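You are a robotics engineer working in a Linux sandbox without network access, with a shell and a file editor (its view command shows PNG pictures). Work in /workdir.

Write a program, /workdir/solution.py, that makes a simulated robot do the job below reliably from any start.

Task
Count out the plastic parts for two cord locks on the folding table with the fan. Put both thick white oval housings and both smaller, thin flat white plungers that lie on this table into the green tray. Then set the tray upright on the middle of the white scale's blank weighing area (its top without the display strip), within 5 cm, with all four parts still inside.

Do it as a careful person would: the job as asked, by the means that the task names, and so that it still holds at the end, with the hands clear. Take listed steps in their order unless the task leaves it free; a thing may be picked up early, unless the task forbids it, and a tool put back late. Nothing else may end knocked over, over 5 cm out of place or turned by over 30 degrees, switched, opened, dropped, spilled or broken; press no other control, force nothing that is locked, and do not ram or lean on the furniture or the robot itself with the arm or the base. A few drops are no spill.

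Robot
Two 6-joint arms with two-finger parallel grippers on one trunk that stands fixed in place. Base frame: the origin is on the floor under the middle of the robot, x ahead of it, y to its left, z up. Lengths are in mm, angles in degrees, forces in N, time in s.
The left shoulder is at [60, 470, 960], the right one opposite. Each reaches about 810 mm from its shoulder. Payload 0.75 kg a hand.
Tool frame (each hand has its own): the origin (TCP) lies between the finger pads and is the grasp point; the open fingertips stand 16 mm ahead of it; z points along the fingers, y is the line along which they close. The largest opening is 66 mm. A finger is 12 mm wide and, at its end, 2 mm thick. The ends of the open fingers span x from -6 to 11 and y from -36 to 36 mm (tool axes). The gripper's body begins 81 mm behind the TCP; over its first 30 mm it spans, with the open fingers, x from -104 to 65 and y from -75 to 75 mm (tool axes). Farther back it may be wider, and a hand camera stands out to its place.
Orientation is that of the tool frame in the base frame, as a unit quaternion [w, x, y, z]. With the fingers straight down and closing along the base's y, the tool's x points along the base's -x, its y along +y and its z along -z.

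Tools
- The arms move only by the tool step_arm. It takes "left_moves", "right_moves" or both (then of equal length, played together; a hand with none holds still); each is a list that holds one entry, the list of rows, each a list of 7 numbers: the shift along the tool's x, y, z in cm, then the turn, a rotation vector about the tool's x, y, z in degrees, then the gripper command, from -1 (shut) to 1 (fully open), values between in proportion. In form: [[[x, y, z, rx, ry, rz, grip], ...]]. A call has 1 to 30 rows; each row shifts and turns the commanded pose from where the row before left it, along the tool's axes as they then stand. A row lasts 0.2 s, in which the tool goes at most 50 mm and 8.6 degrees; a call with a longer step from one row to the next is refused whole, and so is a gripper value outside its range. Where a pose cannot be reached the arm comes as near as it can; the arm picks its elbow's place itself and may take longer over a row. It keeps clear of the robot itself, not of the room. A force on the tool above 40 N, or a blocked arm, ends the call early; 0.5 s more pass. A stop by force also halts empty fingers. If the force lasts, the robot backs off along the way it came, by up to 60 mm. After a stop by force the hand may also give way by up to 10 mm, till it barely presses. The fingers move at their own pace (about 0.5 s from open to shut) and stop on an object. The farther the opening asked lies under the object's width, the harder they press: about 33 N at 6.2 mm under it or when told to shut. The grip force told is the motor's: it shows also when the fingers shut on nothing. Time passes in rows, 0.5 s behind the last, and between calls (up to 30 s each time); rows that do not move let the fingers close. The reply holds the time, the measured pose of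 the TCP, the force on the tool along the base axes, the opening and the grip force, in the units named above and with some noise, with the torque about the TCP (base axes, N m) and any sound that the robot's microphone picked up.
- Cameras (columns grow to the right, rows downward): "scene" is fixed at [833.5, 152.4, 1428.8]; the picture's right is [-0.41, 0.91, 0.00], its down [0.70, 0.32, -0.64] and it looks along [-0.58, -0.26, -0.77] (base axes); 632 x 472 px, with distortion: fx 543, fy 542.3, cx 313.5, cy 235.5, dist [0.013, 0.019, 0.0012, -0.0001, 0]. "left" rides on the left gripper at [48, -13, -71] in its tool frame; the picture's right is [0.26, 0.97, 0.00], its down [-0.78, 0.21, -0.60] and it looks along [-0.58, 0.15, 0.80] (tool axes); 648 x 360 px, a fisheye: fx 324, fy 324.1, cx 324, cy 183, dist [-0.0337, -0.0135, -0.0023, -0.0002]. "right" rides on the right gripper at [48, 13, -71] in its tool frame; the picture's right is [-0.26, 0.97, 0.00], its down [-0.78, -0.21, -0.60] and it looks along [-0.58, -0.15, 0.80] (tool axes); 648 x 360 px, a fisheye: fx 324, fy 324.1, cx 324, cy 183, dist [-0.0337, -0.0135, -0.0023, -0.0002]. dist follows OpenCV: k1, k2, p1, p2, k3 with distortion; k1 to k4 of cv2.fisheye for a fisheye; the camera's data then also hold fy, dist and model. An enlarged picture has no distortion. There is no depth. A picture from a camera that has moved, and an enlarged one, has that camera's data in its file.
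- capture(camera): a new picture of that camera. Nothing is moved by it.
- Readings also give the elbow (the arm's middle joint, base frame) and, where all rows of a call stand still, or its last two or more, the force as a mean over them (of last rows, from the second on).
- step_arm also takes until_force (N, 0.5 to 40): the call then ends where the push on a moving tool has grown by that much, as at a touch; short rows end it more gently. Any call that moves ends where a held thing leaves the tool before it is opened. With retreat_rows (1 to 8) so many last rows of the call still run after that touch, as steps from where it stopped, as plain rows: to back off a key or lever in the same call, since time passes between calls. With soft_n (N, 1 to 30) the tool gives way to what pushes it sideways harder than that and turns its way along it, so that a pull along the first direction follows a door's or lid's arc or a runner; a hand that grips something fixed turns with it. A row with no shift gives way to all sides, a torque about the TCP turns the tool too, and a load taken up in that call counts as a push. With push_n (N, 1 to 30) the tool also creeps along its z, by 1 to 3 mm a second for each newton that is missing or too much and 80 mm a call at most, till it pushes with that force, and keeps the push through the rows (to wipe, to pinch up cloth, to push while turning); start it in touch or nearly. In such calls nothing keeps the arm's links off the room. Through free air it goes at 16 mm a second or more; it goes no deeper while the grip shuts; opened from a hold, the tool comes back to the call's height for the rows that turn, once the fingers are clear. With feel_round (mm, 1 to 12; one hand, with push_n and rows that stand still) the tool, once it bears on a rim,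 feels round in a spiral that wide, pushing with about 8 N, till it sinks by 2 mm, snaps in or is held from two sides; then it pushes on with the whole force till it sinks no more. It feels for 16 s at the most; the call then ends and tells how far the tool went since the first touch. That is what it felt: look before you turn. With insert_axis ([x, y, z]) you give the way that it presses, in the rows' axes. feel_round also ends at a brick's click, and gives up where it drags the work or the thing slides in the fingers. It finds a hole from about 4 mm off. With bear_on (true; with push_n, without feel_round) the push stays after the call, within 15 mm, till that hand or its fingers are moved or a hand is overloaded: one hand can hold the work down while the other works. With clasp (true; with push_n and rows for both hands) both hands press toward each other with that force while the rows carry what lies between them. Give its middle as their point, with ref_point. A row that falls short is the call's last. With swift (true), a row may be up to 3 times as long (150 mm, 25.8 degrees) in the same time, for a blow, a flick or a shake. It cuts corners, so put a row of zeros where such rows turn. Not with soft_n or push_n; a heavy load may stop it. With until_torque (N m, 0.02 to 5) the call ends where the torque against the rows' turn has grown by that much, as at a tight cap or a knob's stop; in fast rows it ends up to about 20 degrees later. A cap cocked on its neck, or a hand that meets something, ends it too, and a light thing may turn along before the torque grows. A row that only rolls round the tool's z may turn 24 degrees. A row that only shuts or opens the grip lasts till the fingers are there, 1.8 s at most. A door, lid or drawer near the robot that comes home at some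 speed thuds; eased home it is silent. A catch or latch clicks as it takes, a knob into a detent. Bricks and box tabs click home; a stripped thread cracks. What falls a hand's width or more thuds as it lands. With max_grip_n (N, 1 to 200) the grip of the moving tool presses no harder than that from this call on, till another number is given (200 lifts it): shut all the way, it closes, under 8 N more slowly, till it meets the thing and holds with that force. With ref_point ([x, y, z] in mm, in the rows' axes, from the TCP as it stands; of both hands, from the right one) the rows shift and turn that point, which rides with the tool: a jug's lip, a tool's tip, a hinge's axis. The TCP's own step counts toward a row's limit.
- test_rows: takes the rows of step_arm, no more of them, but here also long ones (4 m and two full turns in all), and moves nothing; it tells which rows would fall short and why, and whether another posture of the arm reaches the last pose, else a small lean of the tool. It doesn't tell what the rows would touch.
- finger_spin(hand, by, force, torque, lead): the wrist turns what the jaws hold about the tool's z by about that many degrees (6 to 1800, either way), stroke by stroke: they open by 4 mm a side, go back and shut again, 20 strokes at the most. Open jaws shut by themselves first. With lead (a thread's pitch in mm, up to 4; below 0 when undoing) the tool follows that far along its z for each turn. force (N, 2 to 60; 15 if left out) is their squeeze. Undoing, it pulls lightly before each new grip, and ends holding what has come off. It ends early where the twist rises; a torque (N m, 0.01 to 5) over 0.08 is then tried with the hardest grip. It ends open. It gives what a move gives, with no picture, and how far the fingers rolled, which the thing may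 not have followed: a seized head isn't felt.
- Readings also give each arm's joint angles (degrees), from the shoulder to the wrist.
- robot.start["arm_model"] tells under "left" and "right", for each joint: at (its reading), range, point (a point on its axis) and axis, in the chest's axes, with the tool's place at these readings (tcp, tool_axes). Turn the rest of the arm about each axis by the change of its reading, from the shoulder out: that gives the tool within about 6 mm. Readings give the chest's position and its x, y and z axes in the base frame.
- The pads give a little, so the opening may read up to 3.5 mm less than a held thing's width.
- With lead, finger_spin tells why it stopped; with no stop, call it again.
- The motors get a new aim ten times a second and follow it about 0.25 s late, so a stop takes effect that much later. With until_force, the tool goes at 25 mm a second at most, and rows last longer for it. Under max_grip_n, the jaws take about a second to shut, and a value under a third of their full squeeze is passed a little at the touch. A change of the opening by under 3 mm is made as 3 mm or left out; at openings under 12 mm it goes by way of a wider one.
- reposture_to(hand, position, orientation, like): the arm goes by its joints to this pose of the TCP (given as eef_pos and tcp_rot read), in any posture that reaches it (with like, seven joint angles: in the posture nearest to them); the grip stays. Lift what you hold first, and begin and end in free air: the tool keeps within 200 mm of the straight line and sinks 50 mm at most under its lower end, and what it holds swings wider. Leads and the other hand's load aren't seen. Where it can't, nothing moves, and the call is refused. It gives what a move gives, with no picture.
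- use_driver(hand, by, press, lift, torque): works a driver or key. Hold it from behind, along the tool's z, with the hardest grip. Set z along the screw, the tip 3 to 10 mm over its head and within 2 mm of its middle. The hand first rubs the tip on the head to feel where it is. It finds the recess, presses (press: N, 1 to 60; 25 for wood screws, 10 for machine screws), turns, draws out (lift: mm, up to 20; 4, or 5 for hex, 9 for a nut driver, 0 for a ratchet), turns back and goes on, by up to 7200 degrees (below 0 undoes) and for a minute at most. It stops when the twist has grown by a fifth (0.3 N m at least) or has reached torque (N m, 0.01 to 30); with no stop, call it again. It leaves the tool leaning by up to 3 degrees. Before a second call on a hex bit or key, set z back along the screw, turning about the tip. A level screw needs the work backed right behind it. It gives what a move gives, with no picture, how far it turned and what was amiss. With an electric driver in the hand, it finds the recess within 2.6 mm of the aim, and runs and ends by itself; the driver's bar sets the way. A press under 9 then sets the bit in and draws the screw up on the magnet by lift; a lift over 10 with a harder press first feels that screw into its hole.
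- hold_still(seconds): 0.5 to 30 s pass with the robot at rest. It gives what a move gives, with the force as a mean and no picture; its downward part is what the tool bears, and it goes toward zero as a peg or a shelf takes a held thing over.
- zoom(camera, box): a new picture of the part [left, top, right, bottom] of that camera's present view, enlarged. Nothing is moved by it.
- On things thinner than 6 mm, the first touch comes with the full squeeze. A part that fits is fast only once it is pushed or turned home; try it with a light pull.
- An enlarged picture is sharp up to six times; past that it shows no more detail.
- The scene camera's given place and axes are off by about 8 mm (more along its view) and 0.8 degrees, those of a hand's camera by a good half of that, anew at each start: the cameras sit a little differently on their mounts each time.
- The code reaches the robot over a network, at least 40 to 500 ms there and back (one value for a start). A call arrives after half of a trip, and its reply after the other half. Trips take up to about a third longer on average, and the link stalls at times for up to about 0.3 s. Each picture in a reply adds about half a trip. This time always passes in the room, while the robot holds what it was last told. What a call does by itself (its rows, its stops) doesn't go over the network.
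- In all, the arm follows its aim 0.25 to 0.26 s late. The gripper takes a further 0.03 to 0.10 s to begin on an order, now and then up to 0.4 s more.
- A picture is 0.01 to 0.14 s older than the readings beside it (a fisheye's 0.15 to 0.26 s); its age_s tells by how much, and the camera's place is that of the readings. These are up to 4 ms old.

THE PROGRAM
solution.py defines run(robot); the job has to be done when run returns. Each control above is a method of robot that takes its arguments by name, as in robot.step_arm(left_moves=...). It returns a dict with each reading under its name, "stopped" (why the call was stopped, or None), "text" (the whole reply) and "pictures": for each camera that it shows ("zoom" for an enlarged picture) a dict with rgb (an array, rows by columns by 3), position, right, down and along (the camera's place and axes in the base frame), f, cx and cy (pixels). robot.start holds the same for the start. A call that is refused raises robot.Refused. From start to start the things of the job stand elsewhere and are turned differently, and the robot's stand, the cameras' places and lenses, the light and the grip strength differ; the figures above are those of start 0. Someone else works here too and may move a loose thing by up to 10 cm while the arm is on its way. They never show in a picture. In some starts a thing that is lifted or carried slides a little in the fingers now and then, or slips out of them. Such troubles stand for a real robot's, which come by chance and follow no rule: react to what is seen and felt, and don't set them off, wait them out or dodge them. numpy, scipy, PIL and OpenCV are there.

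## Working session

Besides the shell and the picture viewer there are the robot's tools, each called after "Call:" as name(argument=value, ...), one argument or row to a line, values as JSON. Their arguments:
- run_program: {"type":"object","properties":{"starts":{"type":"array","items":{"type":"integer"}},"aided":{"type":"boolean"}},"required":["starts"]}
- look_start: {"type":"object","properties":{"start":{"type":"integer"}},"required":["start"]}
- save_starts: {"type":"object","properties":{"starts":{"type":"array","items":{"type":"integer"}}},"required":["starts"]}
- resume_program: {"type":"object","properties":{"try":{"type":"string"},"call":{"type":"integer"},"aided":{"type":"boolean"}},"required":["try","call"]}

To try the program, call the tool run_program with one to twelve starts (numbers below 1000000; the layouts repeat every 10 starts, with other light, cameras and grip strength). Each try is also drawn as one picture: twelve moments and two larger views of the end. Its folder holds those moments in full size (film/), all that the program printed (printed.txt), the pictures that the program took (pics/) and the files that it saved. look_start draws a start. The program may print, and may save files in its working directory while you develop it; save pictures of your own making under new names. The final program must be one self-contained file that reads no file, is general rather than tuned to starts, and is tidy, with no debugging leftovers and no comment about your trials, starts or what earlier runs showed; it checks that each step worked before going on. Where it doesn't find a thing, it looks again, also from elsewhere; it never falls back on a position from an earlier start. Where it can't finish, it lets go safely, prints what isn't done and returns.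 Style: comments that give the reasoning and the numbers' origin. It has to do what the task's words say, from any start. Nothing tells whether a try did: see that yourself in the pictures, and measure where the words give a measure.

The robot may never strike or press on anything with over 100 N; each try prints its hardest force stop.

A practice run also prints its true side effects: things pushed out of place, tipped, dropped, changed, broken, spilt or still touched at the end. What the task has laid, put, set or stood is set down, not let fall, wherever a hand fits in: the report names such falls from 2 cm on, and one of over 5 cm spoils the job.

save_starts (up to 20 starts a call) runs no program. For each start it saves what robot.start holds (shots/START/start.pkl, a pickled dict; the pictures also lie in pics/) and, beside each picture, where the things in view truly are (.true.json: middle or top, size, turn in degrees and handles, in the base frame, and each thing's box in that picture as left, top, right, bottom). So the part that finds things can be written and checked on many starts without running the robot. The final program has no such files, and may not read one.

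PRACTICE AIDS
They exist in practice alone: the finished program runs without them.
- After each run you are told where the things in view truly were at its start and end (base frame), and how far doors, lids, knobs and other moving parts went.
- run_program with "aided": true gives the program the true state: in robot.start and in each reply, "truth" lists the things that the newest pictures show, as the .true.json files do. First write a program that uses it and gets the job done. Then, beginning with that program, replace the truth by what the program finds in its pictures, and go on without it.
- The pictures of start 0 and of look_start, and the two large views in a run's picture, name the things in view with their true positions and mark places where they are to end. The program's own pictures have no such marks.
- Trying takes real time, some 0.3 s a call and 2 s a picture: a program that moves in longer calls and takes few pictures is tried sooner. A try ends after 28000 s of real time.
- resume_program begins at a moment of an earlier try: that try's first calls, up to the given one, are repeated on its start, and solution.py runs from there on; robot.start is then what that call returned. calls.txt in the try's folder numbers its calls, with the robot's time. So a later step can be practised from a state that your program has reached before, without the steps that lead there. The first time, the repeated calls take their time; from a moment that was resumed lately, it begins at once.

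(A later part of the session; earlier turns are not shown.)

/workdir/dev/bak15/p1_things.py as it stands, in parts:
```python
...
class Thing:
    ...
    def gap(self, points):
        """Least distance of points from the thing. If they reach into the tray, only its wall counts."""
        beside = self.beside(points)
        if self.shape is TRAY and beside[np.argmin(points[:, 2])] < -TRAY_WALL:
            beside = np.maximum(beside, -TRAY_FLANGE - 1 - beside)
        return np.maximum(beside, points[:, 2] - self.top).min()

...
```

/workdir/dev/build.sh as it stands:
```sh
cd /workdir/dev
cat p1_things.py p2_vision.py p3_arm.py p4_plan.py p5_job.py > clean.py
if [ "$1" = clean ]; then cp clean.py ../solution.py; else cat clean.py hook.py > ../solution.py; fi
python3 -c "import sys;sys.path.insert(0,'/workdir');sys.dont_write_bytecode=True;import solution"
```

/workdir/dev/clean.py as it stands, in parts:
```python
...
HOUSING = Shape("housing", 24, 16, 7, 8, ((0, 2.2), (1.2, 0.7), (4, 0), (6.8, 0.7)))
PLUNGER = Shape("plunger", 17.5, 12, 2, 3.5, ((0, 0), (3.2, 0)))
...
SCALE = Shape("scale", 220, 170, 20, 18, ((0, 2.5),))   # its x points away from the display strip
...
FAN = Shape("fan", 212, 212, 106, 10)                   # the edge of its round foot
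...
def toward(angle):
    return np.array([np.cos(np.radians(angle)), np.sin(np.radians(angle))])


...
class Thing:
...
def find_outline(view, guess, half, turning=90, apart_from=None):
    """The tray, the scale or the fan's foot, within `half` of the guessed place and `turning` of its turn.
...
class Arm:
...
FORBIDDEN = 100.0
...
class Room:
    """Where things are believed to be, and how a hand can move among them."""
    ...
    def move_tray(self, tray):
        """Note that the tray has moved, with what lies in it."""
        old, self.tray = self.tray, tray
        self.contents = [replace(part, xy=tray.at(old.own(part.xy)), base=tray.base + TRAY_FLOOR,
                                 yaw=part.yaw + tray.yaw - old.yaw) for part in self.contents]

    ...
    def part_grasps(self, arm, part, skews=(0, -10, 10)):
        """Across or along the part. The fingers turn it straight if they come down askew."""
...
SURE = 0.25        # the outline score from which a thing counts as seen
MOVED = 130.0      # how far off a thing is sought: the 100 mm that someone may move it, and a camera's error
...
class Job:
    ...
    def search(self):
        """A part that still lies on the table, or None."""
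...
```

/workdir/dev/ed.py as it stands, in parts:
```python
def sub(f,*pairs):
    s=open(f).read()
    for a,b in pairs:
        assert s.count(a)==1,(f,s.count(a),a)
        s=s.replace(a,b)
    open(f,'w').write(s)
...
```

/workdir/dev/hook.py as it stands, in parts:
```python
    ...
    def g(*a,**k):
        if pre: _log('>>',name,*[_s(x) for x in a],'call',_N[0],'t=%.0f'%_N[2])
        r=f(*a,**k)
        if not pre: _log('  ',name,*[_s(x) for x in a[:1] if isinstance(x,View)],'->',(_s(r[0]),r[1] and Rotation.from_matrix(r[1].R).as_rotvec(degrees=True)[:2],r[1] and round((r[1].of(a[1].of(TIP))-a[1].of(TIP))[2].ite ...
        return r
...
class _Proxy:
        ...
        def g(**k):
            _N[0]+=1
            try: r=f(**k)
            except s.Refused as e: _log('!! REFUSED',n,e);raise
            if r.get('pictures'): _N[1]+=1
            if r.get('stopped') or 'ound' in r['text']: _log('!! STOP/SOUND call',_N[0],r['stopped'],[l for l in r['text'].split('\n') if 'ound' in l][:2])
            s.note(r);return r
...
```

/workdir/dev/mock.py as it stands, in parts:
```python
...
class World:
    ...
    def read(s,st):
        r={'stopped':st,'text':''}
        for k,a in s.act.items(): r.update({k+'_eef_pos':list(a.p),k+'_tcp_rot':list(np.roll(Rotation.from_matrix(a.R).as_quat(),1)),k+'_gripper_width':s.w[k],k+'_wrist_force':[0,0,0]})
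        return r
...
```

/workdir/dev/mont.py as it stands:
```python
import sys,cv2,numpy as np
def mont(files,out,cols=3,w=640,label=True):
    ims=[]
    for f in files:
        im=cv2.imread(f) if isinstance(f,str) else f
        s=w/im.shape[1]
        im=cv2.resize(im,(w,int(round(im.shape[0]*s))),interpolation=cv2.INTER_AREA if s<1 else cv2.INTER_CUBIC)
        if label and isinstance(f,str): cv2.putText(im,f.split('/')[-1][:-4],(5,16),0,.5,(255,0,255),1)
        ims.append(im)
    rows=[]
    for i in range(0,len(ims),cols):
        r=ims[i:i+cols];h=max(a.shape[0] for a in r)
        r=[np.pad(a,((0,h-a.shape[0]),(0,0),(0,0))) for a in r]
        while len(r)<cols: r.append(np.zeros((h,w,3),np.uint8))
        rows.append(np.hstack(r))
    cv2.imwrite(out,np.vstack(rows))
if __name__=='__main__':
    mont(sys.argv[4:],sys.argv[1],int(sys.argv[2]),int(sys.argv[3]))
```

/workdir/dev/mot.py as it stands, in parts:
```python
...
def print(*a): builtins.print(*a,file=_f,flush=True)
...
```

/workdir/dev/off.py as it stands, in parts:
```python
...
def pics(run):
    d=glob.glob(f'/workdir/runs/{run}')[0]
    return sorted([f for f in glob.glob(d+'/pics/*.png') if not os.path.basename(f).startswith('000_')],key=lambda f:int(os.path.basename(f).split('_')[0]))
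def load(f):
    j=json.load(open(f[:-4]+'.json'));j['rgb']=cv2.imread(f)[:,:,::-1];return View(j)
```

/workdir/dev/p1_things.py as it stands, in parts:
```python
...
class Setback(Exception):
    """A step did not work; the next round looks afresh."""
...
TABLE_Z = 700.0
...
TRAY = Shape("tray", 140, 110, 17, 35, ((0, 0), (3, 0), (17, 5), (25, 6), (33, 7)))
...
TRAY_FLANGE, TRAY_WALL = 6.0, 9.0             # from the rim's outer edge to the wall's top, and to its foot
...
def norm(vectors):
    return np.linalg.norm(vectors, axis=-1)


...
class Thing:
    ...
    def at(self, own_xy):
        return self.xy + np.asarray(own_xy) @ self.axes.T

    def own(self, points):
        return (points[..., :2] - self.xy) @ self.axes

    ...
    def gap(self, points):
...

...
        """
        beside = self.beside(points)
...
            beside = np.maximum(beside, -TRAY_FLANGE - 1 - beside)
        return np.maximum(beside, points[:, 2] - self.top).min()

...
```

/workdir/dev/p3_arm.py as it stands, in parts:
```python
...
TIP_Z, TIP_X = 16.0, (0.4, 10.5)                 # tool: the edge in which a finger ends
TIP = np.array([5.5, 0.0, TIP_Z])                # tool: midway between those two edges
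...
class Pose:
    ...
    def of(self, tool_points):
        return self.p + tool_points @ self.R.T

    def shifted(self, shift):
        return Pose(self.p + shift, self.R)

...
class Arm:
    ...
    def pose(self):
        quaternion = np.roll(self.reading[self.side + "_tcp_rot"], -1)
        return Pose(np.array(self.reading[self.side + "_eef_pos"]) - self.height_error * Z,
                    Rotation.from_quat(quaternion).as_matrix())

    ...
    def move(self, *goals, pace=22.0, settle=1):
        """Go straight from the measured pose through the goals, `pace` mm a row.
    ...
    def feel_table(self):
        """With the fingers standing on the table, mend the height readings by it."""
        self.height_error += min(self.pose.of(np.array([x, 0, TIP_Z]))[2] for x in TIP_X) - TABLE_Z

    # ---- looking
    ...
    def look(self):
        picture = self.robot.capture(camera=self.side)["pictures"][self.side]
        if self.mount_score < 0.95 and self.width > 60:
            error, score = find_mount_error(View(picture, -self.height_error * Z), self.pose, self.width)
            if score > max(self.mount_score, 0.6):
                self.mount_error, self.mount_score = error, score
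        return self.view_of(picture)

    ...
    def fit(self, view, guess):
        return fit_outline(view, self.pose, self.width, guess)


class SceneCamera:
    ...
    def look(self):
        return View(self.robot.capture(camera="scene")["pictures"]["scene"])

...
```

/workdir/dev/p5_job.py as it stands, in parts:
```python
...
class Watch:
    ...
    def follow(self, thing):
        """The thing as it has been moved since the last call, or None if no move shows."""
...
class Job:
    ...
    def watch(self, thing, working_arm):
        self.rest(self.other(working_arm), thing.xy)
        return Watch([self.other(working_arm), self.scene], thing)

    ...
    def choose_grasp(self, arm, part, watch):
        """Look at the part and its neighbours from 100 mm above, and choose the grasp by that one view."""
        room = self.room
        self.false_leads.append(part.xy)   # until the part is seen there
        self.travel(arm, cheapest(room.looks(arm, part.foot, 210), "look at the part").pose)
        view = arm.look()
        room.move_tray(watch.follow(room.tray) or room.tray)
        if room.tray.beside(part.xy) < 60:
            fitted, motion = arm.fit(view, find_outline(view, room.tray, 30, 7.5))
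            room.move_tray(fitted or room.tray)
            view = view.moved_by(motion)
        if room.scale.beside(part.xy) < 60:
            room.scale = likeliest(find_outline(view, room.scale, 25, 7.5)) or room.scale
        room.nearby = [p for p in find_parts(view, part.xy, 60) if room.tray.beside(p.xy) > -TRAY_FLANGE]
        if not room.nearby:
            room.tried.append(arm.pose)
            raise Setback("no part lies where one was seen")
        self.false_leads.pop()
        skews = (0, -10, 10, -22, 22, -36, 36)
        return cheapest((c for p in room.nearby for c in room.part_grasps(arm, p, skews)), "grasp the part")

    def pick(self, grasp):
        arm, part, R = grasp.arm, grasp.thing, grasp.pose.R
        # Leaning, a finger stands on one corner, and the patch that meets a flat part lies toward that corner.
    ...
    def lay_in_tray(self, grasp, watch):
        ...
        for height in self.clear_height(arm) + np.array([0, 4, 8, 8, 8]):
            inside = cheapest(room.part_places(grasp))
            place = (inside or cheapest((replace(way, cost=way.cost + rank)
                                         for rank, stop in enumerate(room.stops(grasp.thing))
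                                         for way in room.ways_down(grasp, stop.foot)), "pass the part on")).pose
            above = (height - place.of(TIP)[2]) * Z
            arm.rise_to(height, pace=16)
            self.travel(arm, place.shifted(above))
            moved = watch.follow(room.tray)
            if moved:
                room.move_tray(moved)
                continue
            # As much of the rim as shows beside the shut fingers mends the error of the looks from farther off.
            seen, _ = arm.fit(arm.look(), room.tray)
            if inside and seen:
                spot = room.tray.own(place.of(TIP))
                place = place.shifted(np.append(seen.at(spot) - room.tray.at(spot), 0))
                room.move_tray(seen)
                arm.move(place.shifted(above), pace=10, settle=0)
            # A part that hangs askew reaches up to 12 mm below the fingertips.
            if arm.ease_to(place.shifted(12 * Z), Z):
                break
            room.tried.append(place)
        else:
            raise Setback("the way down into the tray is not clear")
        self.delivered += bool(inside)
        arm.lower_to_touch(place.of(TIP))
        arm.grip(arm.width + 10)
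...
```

```bash
cd /workdir/dev; mkdir -p bak15 && cp p?_*.py bak15/; cat ed.py; python3 - <<'E'
from ed import *
sub('p1_things.py',
('''        """Least distance of points from the thing. If they reach into the tray, only its wall counts."""
        beside = self.beside(points)
        if self.shape is TRAY and beside[np.argmin(points[:, 2])] < -TRAY_WALL:
''','''        """Least distance of a hand's points from the thing.

        The tray counts as hollow only if both fingertips are inside it, or the fingers might shut on its wall.
        """
        beside = self.beside(points)
        if self.shape is TRAY and beside[points[:, 2] < points[:, 2].min() + 1].max() < -TRAY_WALL:
'''))
E
sh build.sh; cat mock.py | head -80; cat off.py | head -40
```

```text
def sub(f,*pairs):
    s=open(f).read()
    for a,b in pairs:
        assert s.count(a)==1,(f,s.count(a),a)
        s=s.replace(a,b)
    open(f,'w').write(s)
def block(f,start,end,new):
    s=open(f).read();assert s.count(start)==1,(start,s.count(start))
    i=s.index(start);j=s.index(end,i) if end else len(s)
    open(f,'w').write(s[:i]+new+s[j:])
import sys,io,contextlib,traceback,os,time
os.environ['OMP_NUM_THREADS']='1';os.environ['OPENBLAS_NUM_THREADS']='1'
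HOOK='hook' in sys.argv
exec(open('/workdir/dev/clean.py').read())
from geo import truth
SAG=SAG*1e-3;FRICTION=FRICTION*1e-3
W=None
class World:
    class Refused(Exception): pass
    def __init__(s,seed,trouble):
        g=s.g=np.random.default_rng(seed);s.ev=[];s.trouble=trouble
        if seed<10:
            T=truth(seed);f=lambda n:[t for t in T if t['name']==n and 'centre' in t]
            s.scale=Thing(SCALE,np.array(f('kitchen scale')[0]['centre'][:2]));t=f('green parts tray')[0];s.tray=Thing(TRAY,np.array(t['centre'][:2]),t['yaw'])
            s.parts=[]
            for sh in(HOUSING,PLUNGER):
                for t in f('cord lock '+sh.name):
                    if all(norm(p.xy-t['centre'][:2])>5 for p in s.parts): s.parts.append(Thing(sh,np.array(t['centre'][:2]),t['yaw']))
            s.o=s.scale.xy
        else:
            s.o=np.array([g.choice([420.,470,470,520]),g.choice([140.,140,190,190,240,290])]);s.scale=Thing(SCALE,s.o);s.parts=[];s.tray=None
            while 1:
                t=Thing(TRAY,s.o+[g.uniform(-80,10),g.uniform(-280,-165)],g.choice([0,90])+g.uniform(-25,25))
                if s.free(t) : s.tray=t;break
            for sh in(HOUSING,HOUSING,PLUNGER,PLUNGER):
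                while 1:
                    t=Thing(sh,np.array([g.uniform(255,530),g.uniform(-380,200)]),g.uniform(0,360))
                    if s.free(t) and min(norm(t.xy-[60,470]),norm(t.xy-[60,-470]))<565: s.parts.append(t);break
        s.fan=Thing(FAN,s.o+[219,-355]);s.beaker=s.o+[-70,-640]
        s.cmd={'left':Pose(np.array([399,125,942.]),attitude(0)),'right':Pose(np.array([350,-280,930.]),attitude(0))};s.act=dict(s.cmd)
        s.w={'left':66,'right':66};s.held={};s.calls=0;s.moves=int(trouble);s.slips=int(trouble);s.worst={}
        s.start=s.read(None);s.start.update({'chest position':[0,0,960.],'arm_model':{k:{'point':[0,[60,y,0]]} for k,y in(('left',470),('right',-470))},'pictures':{k:s.pic(k) for k in s.cmd}})
    def free(s,t,me=None):
        pts=t.at(grid(0,np.array([t.shape.length,t.shape.width])/2-3,3).reshape(-1,2))
        if (pts[:,0]<s.o[0]-238+0.105*(s.o[1]-pts[:,1])).any() or (pts[:,1]>s.o[1]+135).any(): return False
        if norm(pts-s.o-[219,-355]).min()<116 or norm(pts-s.o-[-70,-640]).min()<70 or (pts[:,1]<s.o[1]-640).any(): return False
        return all(o is me or o is None or o.beside(pts).min()>(4 if o in s.parts else 14) for o in [s.tray,s.scale,*s.parts] if not(me is s.tray and o in s.parts and me.beside(o.xy)<0))
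    def pic(s,k):
        if k=='scene': p,R=np.array([400,0,1500.]),FINGERS_DOWN
        else: a=s.act[k];p,R=a.of(np.array([48,-13 if k=='left' else 13,-71])),a.R@turn(Y,-36)
        return dict(rgb=np.zeros((40,64,3),np.uint8),position=p,right=R[:,1],down=-R[:,0],along=R[:,2],f=200,cx=32,cy=20)
    def read(s,st):
        r={'stopped':st,'text':''}
        for k,a in s.act.items(): r.update({k+'_eef_pos':list(a.p),k+'_tcp_rot':list(np.roll(Rotation.from_matrix(a.R).as_quat(),1)),k+'_gripper_width':s.w[k],k+'_wrist_force':[0,0,0]})
        return r
    def capture(s,camera): return {'pictures':{camera:s.pic(camera)},'text':''}
    def zoom(s,camera,box): assert box;return {'pictures':{'zoom':s.pic(camera)},'text':''}
    def settray(s,t):
        o=s.tray;s.parts=[replace(p,xy=t.at((p.xy-o.xy)@o.axes),yaw=p.yaw+t.yaw-o.yaw) if o.beside(p.xy)<-6 else p for p in s.parts];s.tray=t
    def hold_still(s,seconds): return s.read(None)
    def step_arm(s,max_grip_n=None,**kw):
        (k,rows),=kw.items();k=k[:-6];rows=np.array(rows[0]);s.calls+=1;g=s.g;st=None
        if norm(rows[:,:3]).max()>5 or norm(rows[:,3:6]).max()>8.6 or len(rows)>30: s.ev.append('REFUSED');raise s.Refused('long')
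        for r in rows:
            c=s.cmd[k];c=s.cmd[k]=Pose(c.of(r[:3]*10),c.R@turn(r[3:6],1));tip=c.of(TIP);h=s.held.get(k)
            gr=lambda xy:718 if s.scale.beside(xy)<0 else 700
            floor=gr(s.tray.xy)+h[2] if h and h[0]=='tray' else s.tray.base+3 if s.tray.beside(tip)<-6 else gr(tip)
            a=s.act[k]=c.shifted(max(0,floor-tip[2])*Z);tip=a.of(TIP);want=(r[6]+1)*33
            pts=a.of(hand_points(round(s.w[k])));ot=s.act['left' if k=='right' else 'right']
            for n,d in(('fan',norm(pts-s.fan.foot-265*Z).min()-142),('beaker',np.maximum(norm(pts[:,:2]-s.beaker)-36,pts[:,2]-805).min()),('bottle',np.maximum(norm(pts[:,:2]-s.beaker-[10,-150])-50,pts[:,2]-970).min()),('bench',np.maximum(pts[:,0]-181,pts[:,2]-833).min()),('hand',norm(pts-ot.of(-80*Z)).min()-125)):
                s.worst[n]=min(s.worst.get(n,999),int(d))
                if HOOK and d<6: _log('!! NEAR',n,int(d),_s(a))
            if h:
                if h[0]=='tray': s.settray(replace(s.tray,xy=tip[:2]+h[1],base=tip[2]-h[2]))
                else: s.parts[h[0]]=replace(s.parts[h[0]],xy=tip[:2])
                slip=s.slips and g.random()<.008
                if want>s.w[k] or slip:
                    del s.held[k];s.w[k]=want
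                    if h[0]=='tray': s.tray=replace(s.tray,base=gr(s.tray.xy))
                    if slip and h[0]!='tray' and -20<s.tray.beside(tip)<3:
                        p=s.parts[h[0]];u=(p.xy-s.tray.xy)/norm(p.xy-s.tray.xy);s.parts[h[0]]=replace(p,xy=p.xy+u*(5-s.tray.beside(tip)))
                    if slip: s.slips-=1;s.ev.append('slip'+str(h[0]));st='slipped';break
            elif want<1 and s.w[k]>1:
                s.w[k]=0
                if abs(s.tray.beside(tip)+8)<12 and tip[2]<s.tray.top-5: s.held[k]=('tray',s.tray.xy-tip[:2],tip[2]-s.tray.base);s.w[k]=2
                else:
                  for i,p in enumerate(s.parts):
                    if norm(p.xy-tip[:2])<7 and tip[2]<703: s.held[k]=(i,);s.w[k]=p.shape.width if abs(wrap(bearing(a.R[:,1])-p.yaw,180))>45 else p.shape.length
            else: s.w[k]=want
            if s.moves and len(rows)>4 and g.random()<.004:
import json,glob,sys,os,time
exec(''.join(open(f'/workdir/dev/{n}.py').read() for n in('p1_things','p2_vision','p3_arm','p4_plan','p5_job')))
from mont import mont
from geo import truth
np.set_printoptions(precision=1,suppress=True,linewidth=200)
def pics(run):
    d=glob.glob(f'/workdir/runs/{run}')[0]
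    return sorted([f for f in glob.glob(d+'/pics/*.png') if not os.path.basename(f).startswith('000_')],key=lambda f:int(os.path.basename(f).split('_')[0]))
def load(f):
    j=json.load(open(f[:-4]+'.json'));j['rgb']=cv2.imread(f)[:,:,::-1];return View(j)
```

```bash
cd /workdir/dev; grep -n "both fingertips" clean.py; sed -n 80,140p mock.py; cat > t_tight.py <<'E'
import os;os.environ['OMP_NUM_THREADS']='1'
exec(open('/workdir/dev/clean.py').read())
def mk(y):
    a=Arm.__new__(Arm);a.shoulder=np.array([60.,y,960]);return a
arms=[mk(470),mk(-470)];g=np.random.default_rng(0)
for d in (3,8,14,20,30):
    n=ok=0;costs=[];sides=[]
    while n<30:
        o=np.array([g.choice([420.,470,470,520]),g.choice([140.,140,190,190,240,290])])
        r=Room();r.scale=Thing(SCALE,o);r.fan=Thing(FAN,o+[219,-355])
        t=Thing(TRAY,o+[g.uniform(-70,-5),g.uniform(-265,-180)],g.choice([0,90])+g.uniform(-20,20))
        a=g.uniform(80,280);pts=t.xy+np.arange(40,140,.5)[:,None]*toward(a);xy=pts[np.argmin(abs(t.beside(pts)-d))]
        if r.scale.beside(xy)<12: continue
        p=Thing((HOUSING,PLUNGER)[n%2],xy,g.uniform(0,360));r.nearby=[p];sk=(0,-10,10,-22,22,-36,36)
        r.tray=t;c=[min(c.cost for c in r.part_grasps(A,p,sk)) for A in arms]
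        n+=1;ok+=min(c)<FORBIDDEN;costs.append(min(c))
        if min(c)>=FORBIDDEN: sides.append(int(a))
    print(d,ok,'of',n,'median cost',round(np.median(costs)),'fails at bearings',sorted(sides),flush=True)
E
timeout 500 python3 t_tight.py
```

```text
124:        The tray counts as hollow only if both fingertips are inside it, or the fingers might shut on its wall.
            if s.moves and len(rows)>4 and g.random()<.004:
                t=[s.tray,s.scale,s.parts[g.integers(4)]][g.integers(3)]
                if (t is s.scale and s.scale.beside(s.tray.xy)>60) or (t is s.tray and t.base==700 and not(h and h[0]=='tray')) or (t in s.parts and s.tray.beside(t.xy)>0 and not h):
                    for _ in range(20):
                        n=replace(t,xy=t.xy+g.uniform(40,100)*toward(g.uniform(0,360)),yaw=t.yaw+g.uniform(-25,25))
                        if s.free(n,t):
                            s.moves-=1;s.ev.append('moved %s %s'%(t.shape.name,np.round(n.xy)))
                            if t is s.tray: s.settray(n)
                            elif t is s.scale: s.scale=n
                            else: s.parts[s.parts.index(t)]=n
                            break
        return s.read(st)
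def find_outline(view,guess,half,turning=90,apart_from=None):
    t={TRAY:W.tray,SCALE:W.scale,FAN:W.fan}[guess.shape];d=wrap(t.yaw-guess.yaw,180)
    if (abs(t.xy-guess.xy)<=half).all() and abs(d)<=turning+6: return replace(guess,xy=t.xy+W.g.normal(0,1,2),yaw=guess.yaw+d,score=.7)
    return replace(guess,score=0.)
def fit_outline(view,pose,o,guess): return likeliest(find_outline(view,guess,30,15)),Pose(np.zeros(3),np.eye(3))
def face_scale(view,s): return replace(s,yaw=W.scale.yaw)
def find_posts(*a): return [Thing(POST,W.beaker+d) for d in([0,0],[10,10],[-10,10])]
def find_table(views,xy): return np.minimum(xy[...,0]-(W.o[0]-248+0.105*(W.o[1]-xy[...,1])),W.o[1]+140-xy[...,1]).clip(0)
def find_specks(view): return [p.xy+W.g.normal(0,4,2) for p in W.parts if W.tray.beside(p.xy)>0 and W.scale.beside(p.xy)>0]
def find_parts(view,middle,half,base=700.,least=0): return [replace(p,base=base,score=.9,xy=p.xy+W.g.normal(0,.5,2)) for p in W.parts if (abs(p.xy-middle)<=half).all()]
def find_mount_error(*a): return np.zeros(3),1.
View.box_round=lambda *a:[0,0,9,9]
if HOOK: os.chdir('/tmp');exec(open('/workdir/dev/hook.py').read())
def one(a):
    global W
    W=World(*a);o=io.StringIO();t=time.time();s0='scale %s tray %s'%(W.scale.xy,np.round(W.tray.xy))
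    try:
        with contextlib.redirect_stdout(o): run(W)
    except Exception: return False,'%s CRASH %s'%(a,traceback.format_exc()[-500:]),W.worst
    ok=norm(W.tray.xy-W.scale.at(BLANK_MIDDLE))<30 and all(W.tray.beside(p.xy)<-9 for p in W.parts) and 'Done' in o.getvalue()
    L=Counter(l[9:] for l in o.getvalue().split('\n') if 'Setback' in l)
    return ok and min(W.worst.values())>5 and sum(L.values())<4,'%s ok=%s %s %s %s out%s %s %.0fs'%(a,ok,s0,W.ev,dict(L),[np.round(p.xy).tolist() for p in W.parts if W.tray.beside(p.xy)>-9],{k:v for k,v in W.worst.items() if v<15},time.time()-t),W.worst
if __name__=='__main__':
    from multiprocessing import Pool
    a,b,tr=map(int,sys.argv[1:4])
    with Pool(2) as P: R=P.map(one,[(i,tr) for i in range(a,b)],1)
    for ok,m,w in R:
        if not ok or 'v' in sys.argv: print(m)
    print(sum(r[0] for r in R),'of',len(R),{k:min(r[2].get(k,999) for r in R) for k in R[0][2]})
3 12 of 30 median cost 117 fails at bearings [80, 97, 104, 109, 157, 158, 162, 163, 198, 203, 226, 237, 240, 252, 256, 262, 262, 273]
8 30 of 30 median cost 29 fails at bearings []
14 30 of 30 median cost 22 fails at bearings []
20 30 of 30 median cost 9 fails at bearings []
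30 30 of 30 median cost 6 fails at bearings []
```

```bash
cd /workdir/dev; python3 - <<'E'
from ed import *
sub('p3_arm.py',
('''        self.height_error += min(self.pose.of(np.array([x, 0, TIP_Z]))[2] for x in TIP_X) - TABLE_Z
''','''        error = min(self.pose.of(np.array([x, 0, TIP_Z]))[2] for x in TIP_X) - TABLE_Z
        # The readings err by some millimetres; more than that is the height of the scale or the tray.
        if error > 14:
            raise Setback("the fingers stand on something other than the table")
        self.height_error += error
'''))
sub('p5_job.py',
('''        self.false_leads.pop()
''','''        self.false_leads.pop()
        # A leaning finger needs the part 9 mm out from the rim. If it lies nearer, the light tray gives way.
        away = (room.tray.xy - part.xy) / norm(room.tray.xy - part.xy)
        lacking = 9 - max(room.tray.beside(p.xy) for p in room.nearby)
        room.move_tray(replace(room.tray, xy=room.tray.xy + max(lacking, 0) * away))
'''),
('''            moved = watch.follow(room.tray)
            if moved:
                room.move_tray(moved)
                continue
            # As much of the rim as shows beside the shut fingers mends the error of the looks from farther off.
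            seen, _ = arm.fit(arm.look(), room.tray)
            if inside and seen:
                spot = room.tray.own(place.of(TIP))
                place = place.shifted(np.append(seen.at(spot) - room.tray.at(spot), 0))
                room.move_tray(seen)
                arm.move(place.shifted(above), pace=10, settle=0)
''','''            aim, spot = place.of(TIP)[:2], room.tray.own(place.of(TIP))
            room.move_tray(watch.follow(room.tray) or room.tray)
            # The way down has margins for a shift of about 20 mm; a larger one calls for a new choice.
            if norm(room.tray.at(spot) - aim) > 20:
                continue
            if inside:
                # As much of the rim as shows beside the shut fingers mends the error of looks from farther off.
                room.move_tray(arm.fit(arm.look(), room.tray)[0] or room.tray)
                place = place.shifted(np.append(room.tray.at(spot) - aim, 0))
                arm.move(place.shifted(above), pace=10, settle=0)
'''))
E
sh build.sh; timeout 500 python3 mock.py 0 10 0 hook; awk '/>> carry_tray/{f=1} f' ../runs/014_start122/log.txt | cut -c1-230 | head -70
```

```text
10 of 10 {'fan': 32, 'beaker': 36, 'bottle': 99, 'bench': 19, 'hand': 80}
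>> carry_tray  call 243 t=271
>> inspect  scale(484,120 y-2 b0 s0.68 err[ 14 -20]) 340 call 243 t=271
   cheapest -> C(0.0 left P([394.6 172.  905.5] h-40 t0)   st481)
   move right P([ 265.1 -289.7  933.1] h70 t20) err [4.6 1.3 3.5] F [10.3  9.5 -1.4] via P([ 330.9 -223.   894.2] h55 t10)
   move left P([394.6 172.  905.5] h-40 t0) err [ 0.1  0.5 -6.5] F [-13.1  13.3  -2.8] via P([329.1 231.2 920.9] h-55 t10)
>> find_again  pic67 scale(484,120 y-2 b0 s0.68 err[ 14 -20]) call 246 t=279
   find_outline pic67 -> scale(473,121 y-6 b0 s0.54 err[  3 -19])
   fit_outline pic67 -> ('scale(467,129 y-2 b0 s0.67 err[ -3 -11])', array([1.5, 2.7]), 0.6)
>> choose_tray_move  call 246 t=279
   cheapest -> None
   cheapest -> C(12.8 right P([446.5 -66.2 714.1] h12 t25)  (180, 15, -1, 22) st535)
>> watch  scale(467,129 y-2 b0 s0.67 err[ -3 -11]) right call 246 t=279
   move left P([265.2 289.8 933.1] h-45 t20) err [ 1.4 -0.9  1.1] F [ 8.8 -9.3  2.7] via P([329.9 231.2 915.8] h-42 t10)
   find_outline pic68 -> scale(512,98 y-4 b0 s0.43 err[ 42 -42])
   find_outline pic69 -> scale(447,134 y-1 b0 s0.63 err[-23  -6])
>> grasp_tray  right [180 15 -1 22] call 249 t=283
   move right P([350.8 -46.  811. ] h12 t25) err [-4.4 -2.5 -8.8] F [ -6.2 -17.5   2.3] via P([ 309.7 -167.7  873.7] h41 t16)
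   find_outline pic70 -> tray(466,-115 y-81 b0 s0.53 err[ 2 15])
   fit_outline pic70 -> ('tray(460,-116 y-83 b0 s0.71 err[-4 14])', array([-0.4,  0.9]), 0.7)
   move right P([431.2 -52.5 748.6] h12 t25) err [ 0.2 -2.2  0.2] F [-11.6 -15.9   5.1] via P([388.8 -50.5 775.4] h12 t25)
   find_outline pic71 -> tray(465,-119 y-83 b0 s0.66 err[ 1 11])
   fit_outline pic71 -> ('tray(462,-121 y-81 b0 s0.62 err[-2  9])', array([-0.9,  0.7]), 0.0)
   move right P([433.5 -58.6 744.1] h13 t25) err [-1.6 -2.9 -3.8] F [12.2 20.5 -9. ] 
   ease right [740.2, 739.0, 730.8, 723.7, 715.9] err [-1.9 -2.1  1.8] F [-10.8 -13.8   6.9]
   TRUTH moved green parts tray [464.0, -130.0, 717.0] -> [465.0, -135.0, 720.0] -84.0 tilt 2 foot 700.0
   grip right 0 -> 1.9 P([446.4 -63.2 715.4] h14 t25)
   TRUTH moved green parts tray [465.0, -135.0, 720.0] -> [463.0, -140.0, 749.0] -84.0 tilt 3 foot 727.0
   move right P([446.4 -63.2 756.4] h14 t25) err [-2.5 -4.3 -8.7] F [ 3.   3.5 -7.7] 
   TRUTH moved green parts tray [463.0, -140.0, 749.0] -> [463.0, -139.0, 758.0] -84.0 tilt 3 foot 737.0
   move right P([443.9 -67.5 756.4] h14 t25) err [0.4 0.5 0.8] F [ 6.8  9.  -9.2] 
   find_outline pic72 -> scale(447,134 y-1 b0 s0.62 err[-23  -6])
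   follow -> None
   TRUTH moved green parts tray [463.0, -139.0, 758.0] -> [432.0, -122.0, 758.0] -84.0 tilt 3 foot 737.0
   TRUTH moved green parts tray [432.0, -122.0, 758.0] -> [405.0, -108.0, 758.0] -84.0 tilt 3 foot 736.0
   TRUTH moved green parts tray [405.0, -108.0, 758.0] -> [374.0, -95.0, 759.0] -84.0 tilt 3 foot 736.0
   TRUTH moved green parts tray [374.0, -95.0, 759.0] -> [346.0, -73.0, 762.0] -84.0 tilt 2 foot 741.0
   steer right [757.3, 757.6, 756.9, 757.5, 762.4] P([322.4  -4.3 756.4] h13 t25) err [2.4 3.9 6. ]
   find_outline pic73 -> scale(447,134 y-1 b0 s0.63 err[-23  -6])
   follow -> None
   TRUTH moved green parts tray [346.0, -73.0, 762.0] -> [342.0, -77.0, 729.0] -84.0 tilt 3 foot 707.0
   move right P([322.4  -4.3 725.4] h13 t25) err [-1.1  0.1  2. ] F [ -3.2 -10.1   5.1] 
   touch right [727.4, 725.2, 722.6, 720.4, 720.3, 720.3, 719.7] xyerr [0.7 1.8] z 719.3 F [ 5.8 21.7  4. ]
   TRUTH moved green parts tray [344.0, -75.0, 720.0] -> [344.0, -76.0, 717.0] -84.0 tilt 0 foot 700.0
   grip right 14 -> 13.8 P([323.1  -2.5 719.4] h13 t25)
   grip right 28 -> 27.9 P([323.1  -2.5 719.4] h13 t25)
   move right P([303.7   3.6 762.9] h13 t25) err [-0.9 -5.7 -7.8] F [ 4.3  9.5 -9.5] 
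>> next_step  call 278 t=320
   move right P([302.8  -2.2 758. ] h14 t25) err [-0.3  0.8  2. ] F [ 5.7 12.8 -8.3] 
>> look_into_tray  call 280 t=322
>> inspect  tray(338,-62 y-81 b0 s0.62 err[-6 14]) 260 call 280 t=322
   cheapest -> C(-0.9 right P([300.6 -87.7 860.1] h56 t10)   st507)
   move left P([265.  289.7 933.1] h-85 t20) err [-1.5  0.6 -1. ] F [-11.1   4.   -3.7] via P([265.7 289.6 933.6] h-65 t19)
   move right P([300.6 -87.7 860.1] h56 t10) err [ 2.9  0.4 -0.2] F [ 4.7  6.7 -6.5] via P([300.8 -45.1 810.1] h34 t12)
>> find_again  pic74 tray(338,-62 y-81 b0 s0.62 err[-6 14]) call 283 t=329
   find_outline pic74 -> tray(342,-72 y-81 b0 s0.44 err[-2  4])
   fit_outline pic74 -> ('tray(341,-71 y-82 b0 s0.87 err[-3  5])', array([-0.7,  1.1]), -2.8)
   find_parts pic75 -> [housing(360,-58 y66 b3 s0.95 err[-4  7]) plunger(339,-105 y193 b3 s0.93 err[-2  7]) plunger(326,-55 y278 b3 s0.93 err[-4  5])]
>> search  call 284 t=329
   find_parts pic77 -> [housing(454,-249 y17 b0 s0.93 err[-29  -8])]
>> fetch  housing(454,-249 y17 b0 s0.93 err[-29  -8]) call 286 t=329
>> watch  tray(341,-71 y-82 b0 s0.87 err[-3  5]) right call 286 t=329
   find_outline pic78 -> tray(351,-89 y-96 b0 s0.45 err[  7 -13])
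   find_outline pic79 -> tray(312,-86 y-85 b0 s0.42 err[-32 -10])
>> choose_grasp  right housing(454,-249 y17 b0 s0.93 err[-29  -8])  call 288 t=329
   cheapest -> C(4.3 right P([ 373.6 -236.6  783. ] h-1 t20)   st340)
   move right P([ 373.6 -236.6  783. ] h-1 t20) err [-3.3  3.8  3.5] F [ 9.8 11.  -7.6] via P([ 337.8 -162.3  821.1] h28 t8)
   find_outline pic81 -> tray(351,-89 y-94 b0 s0.43 err[  7 -13])
   follow -> None
   find_parts pic80 -> [housing(480,-228 y15 b0 s0.91 err[-3 13])]
   cheapest -> C(30.7 right P([ 479.9 -227.9  700. ] h127 t20) 24  st485)
```

```bash
cd /workdir/runs/014_start122; cat printed.txt; grep -nE "find_parts|>> (search|fetch|carry_tray|lay_in|look_into|next_step)|!!" log.txt | cut -c1-300 | grep -vE "^[0-9]+:   find_parts pic[0-9]+ -> \[[a-z]+\([^)]*b0 [^)]*\)\]$"; echo; tail -48 log.txt | cut -c1-200
```

```text
Done: the tray stands on the scale with the four parts in it.
calls 403 pics 107 sim 475 real 753 cpu 90
1:>> next_step  call 0 t=0
38:>> look_into_tray  call 11 t=14
51:   find_parts pic10 -> []
52:>> search  call 18 t=33
54:>> fetch  housing(315,-213 y111 b0 s0.91 err[-29  -7]) call 20 t=33
63:   find_parts pic15 -> [housing(344,-199 y116 b0 s0.94 err[0 7]) plunger(355,-154 y349 b0 s0.92 err[-2  7])]
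77:>> lay_in_tray  C(0.4 right P([ 355.5 -154.4  700. ] h79 t0) 18  st439)  call 42 t=56
91:>> next_step  call 68 t=80
95:>> look_into_tray  call 72 t=85
102:   find_parts pic24 -> [plunger(444,-87 y285 b3 s0.92 err[-5  5])]
103:>> search  call 75 t=88
105:>> fetch  housing(315,-213 y113 b0 s0.91 err[-29  -7]) call 77 t=88
128:>> lay_in_tray  C(0.8 right P([ 343.9 -198.5  700. ] h116 t0) 16  st397)  call 99 t=115
142:>> next_step  call 126 t=141
146:>> look_into_tray  call 129 t=145
153:   find_parts pic38 -> [housing(470,-88 y43 b3 s0.93 err[-4  7]) plunger(441,-89 y287 b3 s0.91 err[-5  5])]
154:>> search  call 132 t=148
156:>> fetch  plunger(352,-67 y353 b0 s0.92 err[-26  -5]) call 134 t=148
181:>> lay_in_tray  C(5.4 right P([375.2 -55.9 700. ] h-6 t10) 12  st507)  call 156 t=174
195:>> next_step  call 180 t=197
198:>> look_into_tray  call 183 t=201
205:   find_parts pic52 -> [plunger(463,-119 y41 b3 s0.94 err[-2  5]) housing(472,-92 y43 b3 s0.93 err[-4  5]) plunger(444,-92 y285 b3 s0.90 err[-4  4])]
206:>> search  call 186 t=203
208:>> fetch  housing(248,-93 y92 b0 s0.91 err[-28  -5]) call 188 t=203
231:>> lay_in_tray  C(5.4 right P([277.1 -76.9 700. ] h9 t0) 24  st455)  call 212 t=240
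245:>> next_step  call 237 t=263
248:>> look_into_tray  call 240 t=267
255:   find_parts pic66 -> [plunger(462,-123 y41 b3 s0.94 err[-2  6]) housing(471,-95 y43 b3 s0.94 err[-4  7]) plunger(443,-95 y285 b3 s0.91 err[-4  6]) housing(452,-150 y127 b3 s0.90 err[-2  7])]
256:>> carry_tray  call 243 t=271
302:>> next_step  call 278 t=320
304:>> look_into_tray  call 280 t=322
312:   find_parts pic75 -> [housing(360,-58 y66 b3 s0.95 err[-4  7]) plunger(339,-105 y193 b3 s0.93 err[-2  7]) plunger(326,-55 y278 b3 s0.93 err[-4  5])]
313:>> search  call 284 t=329
315:>> fetch  housing(454,-249 y17 b0 s0.93 err[-29  -8]) call 286 t=329
338:>> lay_in_tray  C(30.7 right P([ 479.9 -227.9  700. ] h127 t20) 24  st485)  call 306 t=360
355:>> next_step  call 339 t=392
358:>> look_into_tray  call 342 t=396
365:   find_parts pic90 -> [housing(359,-58 y64 b3 s0.95 err[-4  6]) plunger(338,-105 y193 b3 s0.92 err[-2  7]) housing(329,-72 y94 b3 s0.89 err[-3  5]) plunger(322,-52 y279 b3 s0.80 err[-4  5])]
366:>> carry_tray  call 345 t=398
435:>> next_step  call 396 t=462
436:>> look_into_tray  call 397 t=463
452:   find_parts pic107 -> [housing(502,109 y64 b21 s0.94 err[ -9 -14]) plunger(478,71 y4 b21 s0.94 err[ -9 -14]) housing(472,98 y88 b21 s0.90 err[ -8 -13]) plunger(466,118 y274 b21 s0.88 err[-14   7]!TYPE)]

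   TRUTH moved green parts tray [453.0, 75.0, 755.0] -> [471.0, 100.0, 757.0] -84.0 tilt 2 foot 737.0
   TRUTH moved green parts tray [471.0, 100.0, 757.0] -> [491.0, 127.0, 757.0] -84.0 tilt 2 foot 737.0
   steer left [755.8, 757.4, 755.3, 756.1, 755.9, 756.1, 755.8, 756.6, 757.1] P([481.  187.7 755.7] h4 t12) err [0.6 0.1 1.3]
   find_outline pic99 -> scale(452,138 y-3 b0 s0.28 err[-18  -2])
   find_outline pic100 -> scale(440,141 y3 b0 s0.28 err[-30   1])
   follow -> scale(426,113 y-2 b0 s0.59 err[-44 -27])
   TRUTH moved green parts tray [491.0, 127.0, 757.0] -> [467.0, 120.0, 753.0] -84.0 tilt 2 foot 733.0
   TRUTH moved green parts tray [467.0, 120.0, 753.0] -> [452.0, 111.0, 757.0] -84.0 tilt 1 foot 737.0
   steer left [757.1, 753.3, 757.3] P([440.5 171.2 755.7] h4 t12) err [ 1.9 -0.1  1.6]
   find_outline pic101 -> scale(455,137 y-4 b0 s0.40 err[-15  -3])
   follow -> scale(474,132 y-5 b0 s0.59 err[ 4 -8])
   TRUTH moved green parts tray [452.0, 111.0, 757.0] -> [476.0, 118.0, 759.0] -83.0 tilt 2 foot 739.0
   TRUTH moved green parts tray [476.0, 118.0, 759.0] -> [497.0, 130.0, 757.0] -84.0 tilt 2 foot 737.0
   steer left [757.3, 758.2, 756.7] P([488.4 189.7 755.7] h4 t12) err [-0.2  0.4  1. ]
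   find_outline pic102 -> scale(455,138 y-4 b0 s0.29 err[-15  -2])
   find_outline pic103 -> scale(479,144 y3 b0 s0.28 err[9 4])
   follow -> scale(465,116 y-2 b0 s0.59 err[ -5 -24])
   TRUTH moved green parts tray [498.0, 129.0, 757.0] -> [488.0, 114.0, 755.0] -84.0 tilt 2 foot 735.0
   steer left [756.7, 754.8] P([479.5 174.2 755.7] h4 t12) err [-0.2  0.3 -1. ]
   find_outline pic104 -> scale(452,138 y-3 b0 s0.31 err[-18  -2])
   follow -> scale(471,134 y-4 b0 s0.59 err[ 1 -6])
   TRUTH moved green parts tray [488.0, 114.0, 755.0] -> [489.0, 114.0, 745.0] -84.0 tilt 1 foot 725.0
   move left P([479.5 174.2 742.7] h4 t12) err [ 0.9 -0.3  2. ] F [-1.9  1.4  4.9] 
   TRUTH moved green parts tray [490.0, 114.0, 743.0] -> [488.0, 115.0, 740.0] -84.0 tilt 1 foot 720.0
   TRUTH moved green parts tray [488.0, 115.0, 740.0] -> [487.0, 115.0, 737.0] -84.0 tilt 1 foot 718.0
   touch left [744.7, 743.4, 740.2, 737.4, 737.5, 737.4, 736.9] xyerr [ 2.7 -2.1] z 736.9 F [ 3.1 -1.6  3.5]
   grip left 14 -> 13.8 P([480.4 173.6 736.6] h3 t12)
   grip left 28 -> 27.9 P([479.9 173.8 736.5] h3 t12)
   move left P([479.4 183.7 783.4] h3 t12) err [-0.4 -0.9 -2.2] F [ 16.6 -10.4  -7.4] 
>> next_step  call 396 t=462
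>> look_into_tray  call 397 t=463
>> inspect  tray(483,115 y-86 b18 s0.46 err[-8  3]) 340 call 397 t=463
   cheapest -> C(0.0 left P([394.6 168.3 923.5] h-40 t0)   st490)
   move left P([394.6 168.3 923.5] h-40 t0) err [0.4 0.6 2.4] F [-2.3  2.3 -8.6] via P([435.8 176.3 852.2] h-18 t6)
>> find_again  pic105 tray(483,115 y-86 b18 s0.46 err[-8  3]) call 399 t=466
   find_outline pic105 -> tray(494,97 y-88 b18 s0.35 err[  3 -15])
   cheapest -> C(0.0 left P([405.8 151.4 923.5] h-41 t0)   st508)
   move left P([405.8 151.4 923.5] h-41 t0) err [-0.6  0.9 -0.7] F [-14.   14.8  -4.1] via P([400.4 160.2 924.8] h-40 t0)
>> find_again  pic106 tray(494,97 y-88 b18 s0.35 err[  3 -15]) call 401 t=469
   find_outline pic106 -> tray(494,99 y-88 b18 s0.36 err[  3 -13])
>> find_again  pic106 scale(471,134 y-4 b0 s0.59 err[ 1 -6]) call 401 t=469
   find_outline pic106 -> scale(485,125 y-1 b0 s0.47 err[ 15 -15])
   find_outline pic106 -> tray(494,99 y-88 b18 s0.36 err[  3 -13])
   fit_outline pic106 -> ('tray(482,98 y-86 b18 s0.98 err[ -9 -14])', array([0.5, 3.7]), -3.8)
>> find_again  pic106 scale(485,125 y-1 b0 s0.47 err[ 15 -15]) call 401 t=469
   find_outline pic106 -> scale(462,126 y-2 b0 s0.63 err[ -8 -14])
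   find_parts pic107 -> [housing(502,109 y64 b21 s0.94 err[ -9 -14]) plunger(478,71 y4 b21 s0.94 err[ -9 -14]) housing(472,98 y88 b21 s0.90 err[ -8 -13]) plunger(466,118 y274 b21 s0.88 err[-14   7]!TY
   move left P([265.2 289.8 933.1] h-45 t20) err [ 0.8 -0.2  3.3] F [ 8.  -9.1  2.8] via P([335.2 221.1 927.7] h-43 t10)
```

```bash
cd /workdir/dev; cat > t_watch.py <<'E'
import os,re,pickle;os.environ['OMP_NUM_THREADS']='1'
from off import *
cv2.setNumThreads(1)
pat=re.compile(r'find_outline pic(\d+) -> (\w+)\((-?\d+),(-?\d+) y(-?\d+) b(-?\d+) s(-?[\d.]+) err\[ *(-?\d+) +(-?\d+)\]')
def cases(run):
    L=open(f'/workdir/runs/{run}/log.txt').read().split('\n');P=pics(run);out=[];S={}
    def parse(l):
        m=pat.search(l)
        if not m: return None
        n,sh,x,y,yaw,b,s,ex,ey=m.groups();f=P[int(n)-1]
        return f,f[:-4].split('_')[-1],(sh,float(x),float(y),float(yaw),700+float(b),float(s)),np.array([int(x)-int(ex),int(y)-int(ey)])
    for i,l in enumerate(L):
        if l.startswith('>> watch'):
            S={c[1]:c for c in [c for c in map(parse,L[i+1:i+6]) if c][:2]}
        if 'follow ->' in l:
            j=i-1;seen=set()
            while parse(L[j]) and parse(L[j])[1] in S and parse(L[j])[1] not in seen:
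                c=parse(L[j]);b=S[c[1]];seen.add(c[1]);j-=1
                d=np.hypot(c[2][1]-b[2][1],c[2][2]-b[2][2]);true=norm(c[3]-b[3])
                if b[2][5]>.25 and (d>=6.5 or abs(c[2][3]-b[2][3])>=7 or true>7): out.append((run,c[0],b[2],c[3]-b[3]))
    return out
def one(a):
    run,f,b,true=a;v=load(f);B=Thing(TRAY if b[0]=='tray' else SCALE,np.array(b[1:3]),b[3],b[4],b[5])
    A=find_outline(v,B,MOVED);s=find_outline(v,B,5,0)
    return (round(norm(true)),run,os.path.basename(f),b[0],'seen move %.0f'%norm(A.xy-B.xy),'err %.0f'%norm(A.xy-B.xy-true),'before %.2f after %.2f stayed %.2f ratio %.2f'%(B.score,A.score,s.score,s.score/A.score),'' if A.score>max(SURE,.5*B.score) else 'ignored')
if __name__=='__main__':
    from multiprocessing import Pool
    C=[c for d in sorted(glob.glob('/workdir/runs/01[0-4]*')) if os.path.exists(d+'/log.txt') and len(glob.glob(d+'/pics/*'))>20 for c in cases(os.path.basename(d))]
    with Pool(2) as P:
        for r in sorted(P.map(one,C)): print(*r)
E
timeout 560 python3 t_watch.py
```

```text
0 010_start2 262_scene.png scale seen move 13 err 13 before 0.55 after 0.39 stayed 0.27 ratio 0.69 
0 010_start2 264_scene.png scale seen move 13 err 13 before 0.55 after 0.40 stayed 0.28 ratio 0.71 
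0 010_start2 303_scene.png scale seen move 13 err 13 before 0.55 after 0.35 stayed 0.26 ratio 0.76 
0 010_start2 312_scene.png scale seen move 17 err 17 before 0.55 after 0.34 stayed 0.22 ratio 0.64 
0 011_start15 052_left.png tray seen move 15 err 15 before 0.49 after 0.45 stayed 0.39 ratio 0.86 
0 011_start15 054_left.png tray seen move 15 err 15 before 0.49 after 0.40 stayed 0.33 ratio 0.81 
0 012_start102 142_scene.png tray seen move 9 err 9 before 0.46 after 0.16 stayed 0.14 ratio 0.92 ignored
0 012_start102 196_scene.png tray seen move 8 err 8 before 0.49 after 0.33 stayed 0.29 ratio 0.88 
0 012_start105 123_left.png tray seen move 4 err 4 before 0.51 after 0.51 stayed 0.50 ratio 0.98 
0 012_start105 146_left.png tray seen move 16 err 16 before 0.51 after 0.40 stayed 0.34 ratio 0.85 
0 013_start105 088_left.png tray seen move 3 err 3 before 0.52 after 0.49 stayed 0.49 ratio 0.99 
0 013_start105 139_left.png tray seen move 17 err 17 before 0.51 after 0.53 stayed 0.48 ratio 0.91 
0 013_start112 151_scene.png tray seen move 8 err 8 before 0.45 after 0.44 stayed 0.41 ratio 0.94 
0 013_start114 083_scene.png tray seen move 12 err 12 before 0.53 after 0.33 stayed 0.29 ratio 0.86 
0 013_start117 271_scene.png scale seen move 15 err 15 before 0.51 after 0.45 stayed 0.27 ratio 0.59 
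0 013_start117 281_scene.png scale seen move 18 err 18 before 0.51 after 0.34 stayed 0.24 ratio 0.70 
0 014_start105 173_left.png tray seen move 17 err 17 before 0.51 after 0.53 stayed 0.48 ratio 0.91 
0 014_start105 206_left.png tray seen move 17 err 17 before 0.51 after 0.50 stayed 0.38 ratio 0.75 
0 014_start105 318_scene.png scale seen move 14 err 14 before 0.45 after 0.44 stayed 0.27 ratio 0.62 
0 014_start105 327_scene.png scale seen move 16 err 16 before 0.45 after 0.39 stayed 0.30 ratio 0.79 
0 014_start105 329_scene.png scale seen move 16 err 16 before 0.45 after 0.41 stayed 0.22 ratio 0.54 
0 014_start105 331_scene.png scale seen move 8 err 8 before 0.45 after 0.38 stayed 0.30 ratio 0.78 
0 014_start105 333_scene.png scale seen move 16 err 16 before 0.45 after 0.41 stayed 0.25 ratio 0.61 
0 014_start116 294_scene.png scale seen move 18 err 18 before 0.38 after 0.34 stayed 0.20 ratio 0.57 
0 014_start116 302_scene.png scale seen move 16 err 16 before 0.38 after 0.33 stayed 0.19 ratio 0.60 
0 014_start116 304_scene.png scale seen move 16 err 16 before 0.38 after 0.33 stayed 0.19 ratio 0.59 
0 014_start122 351_left.png tray seen move 3 err 3 before 0.45 after 0.49 stayed 0.41 ratio 0.84 
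0 014_start122 353_left.png tray seen move 3 err 3 before 0.45 after 0.49 stayed 0.41 ratio 0.84 
0 014_start122 409_right.png scale seen move 46 err 46 before 0.32 after 0.28 stayed 0.29 ratio 1.03 
0 014_start122 412_scene.png scale seen move 8 err 8 before 0.63 after 0.40 stayed 0.35 ratio 0.89 
0 014_start122 415_scene.png scale seen move 9 err 9 before 0.63 after 0.29 stayed 0.26 ratio 0.90 ignored
0 014_start122 416_right.png scale seen move 46 err 46 before 0.32 after 0.27 stayed 0.27 ratio 0.99 
0 014_start123 292_scene.png scale seen move 22 err 22 before 0.42 after 0.41 stayed 0.26 ratio 0.64 
0 014_start123 299_scene.png scale seen move 49 err 49 before 0.42 after 0.30 stayed 0.09 ratio 0.29 
0 014_start123 302_scene.png scale seen move 50 err 50 before 0.42 after 0.37 stayed 0.12 ratio 0.33 
0 014_start123 305_scene.png scale seen move 50 err 50 before 0.42 after 0.33 stayed 0.32 ratio 0.97 
0 014_start123 348_scene.png scale seen move 51 err 51 before 0.45 after 0.36 stayed 0.33 ratio 0.90 
0 014_start123 351_scene.png scale seen move 40 err 40 before 0.45 after 0.30 stayed 0.16 ratio 0.53 
0 014_start123 354_scene.png scale seen move 50 err 50 before 0.45 after 0.32 stayed 0.08 ratio 0.25 
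0 014_start123 357_scene.png scale seen move 48 err 48 before 0.45 after 0.30 stayed 0.24 ratio 0.80 
0 014_start123 405_scene.png scale seen move 28 err 28 before 0.43 after 0.28 stayed 0.26 ratio 0.95 
0 014_start123 408_scene.png scale seen move 2 err 2 before 0.43 after 0.29 stayed 0.29 ratio 0.99 
0 014_start123 410_scene.png scale seen move 4 err 4 before 0.43 after 0.29 stayed 0.27 ratio 0.96 
1 011_start15 254_left.png tray seen move 19 err 18 before 0.45 after 0.47 stayed 0.37 ratio 0.78 
1 011_start15 256_left.png tray seen move 19 err 17 before 0.45 after 0.47 stayed 0.37 ratio 0.80 
1 011_start5 258_left.png tray seen move 21 err 20 before 0.52 after 0.50 stayed 0.51 ratio 1.02 
3 012_start106 283_scene.png tray seen move 9 err 6 before 0.62 after 0.59 stayed 0.51 ratio 0.87 
3 012_start106 284_scene.png tray seen move 9 err 6 before 0.62 after 0.59 stayed 0.51 ratio 0.87 
10 014_start125 272_scene.png tray seen move 14 err 4 before 0.57 after 0.40 stayed 0.19 ratio 0.47 
10 014_start125 278_scene.png tray seen move 12 err 3 before 0.57 after 0.43 stayed 0.22 ratio 0.50 
```

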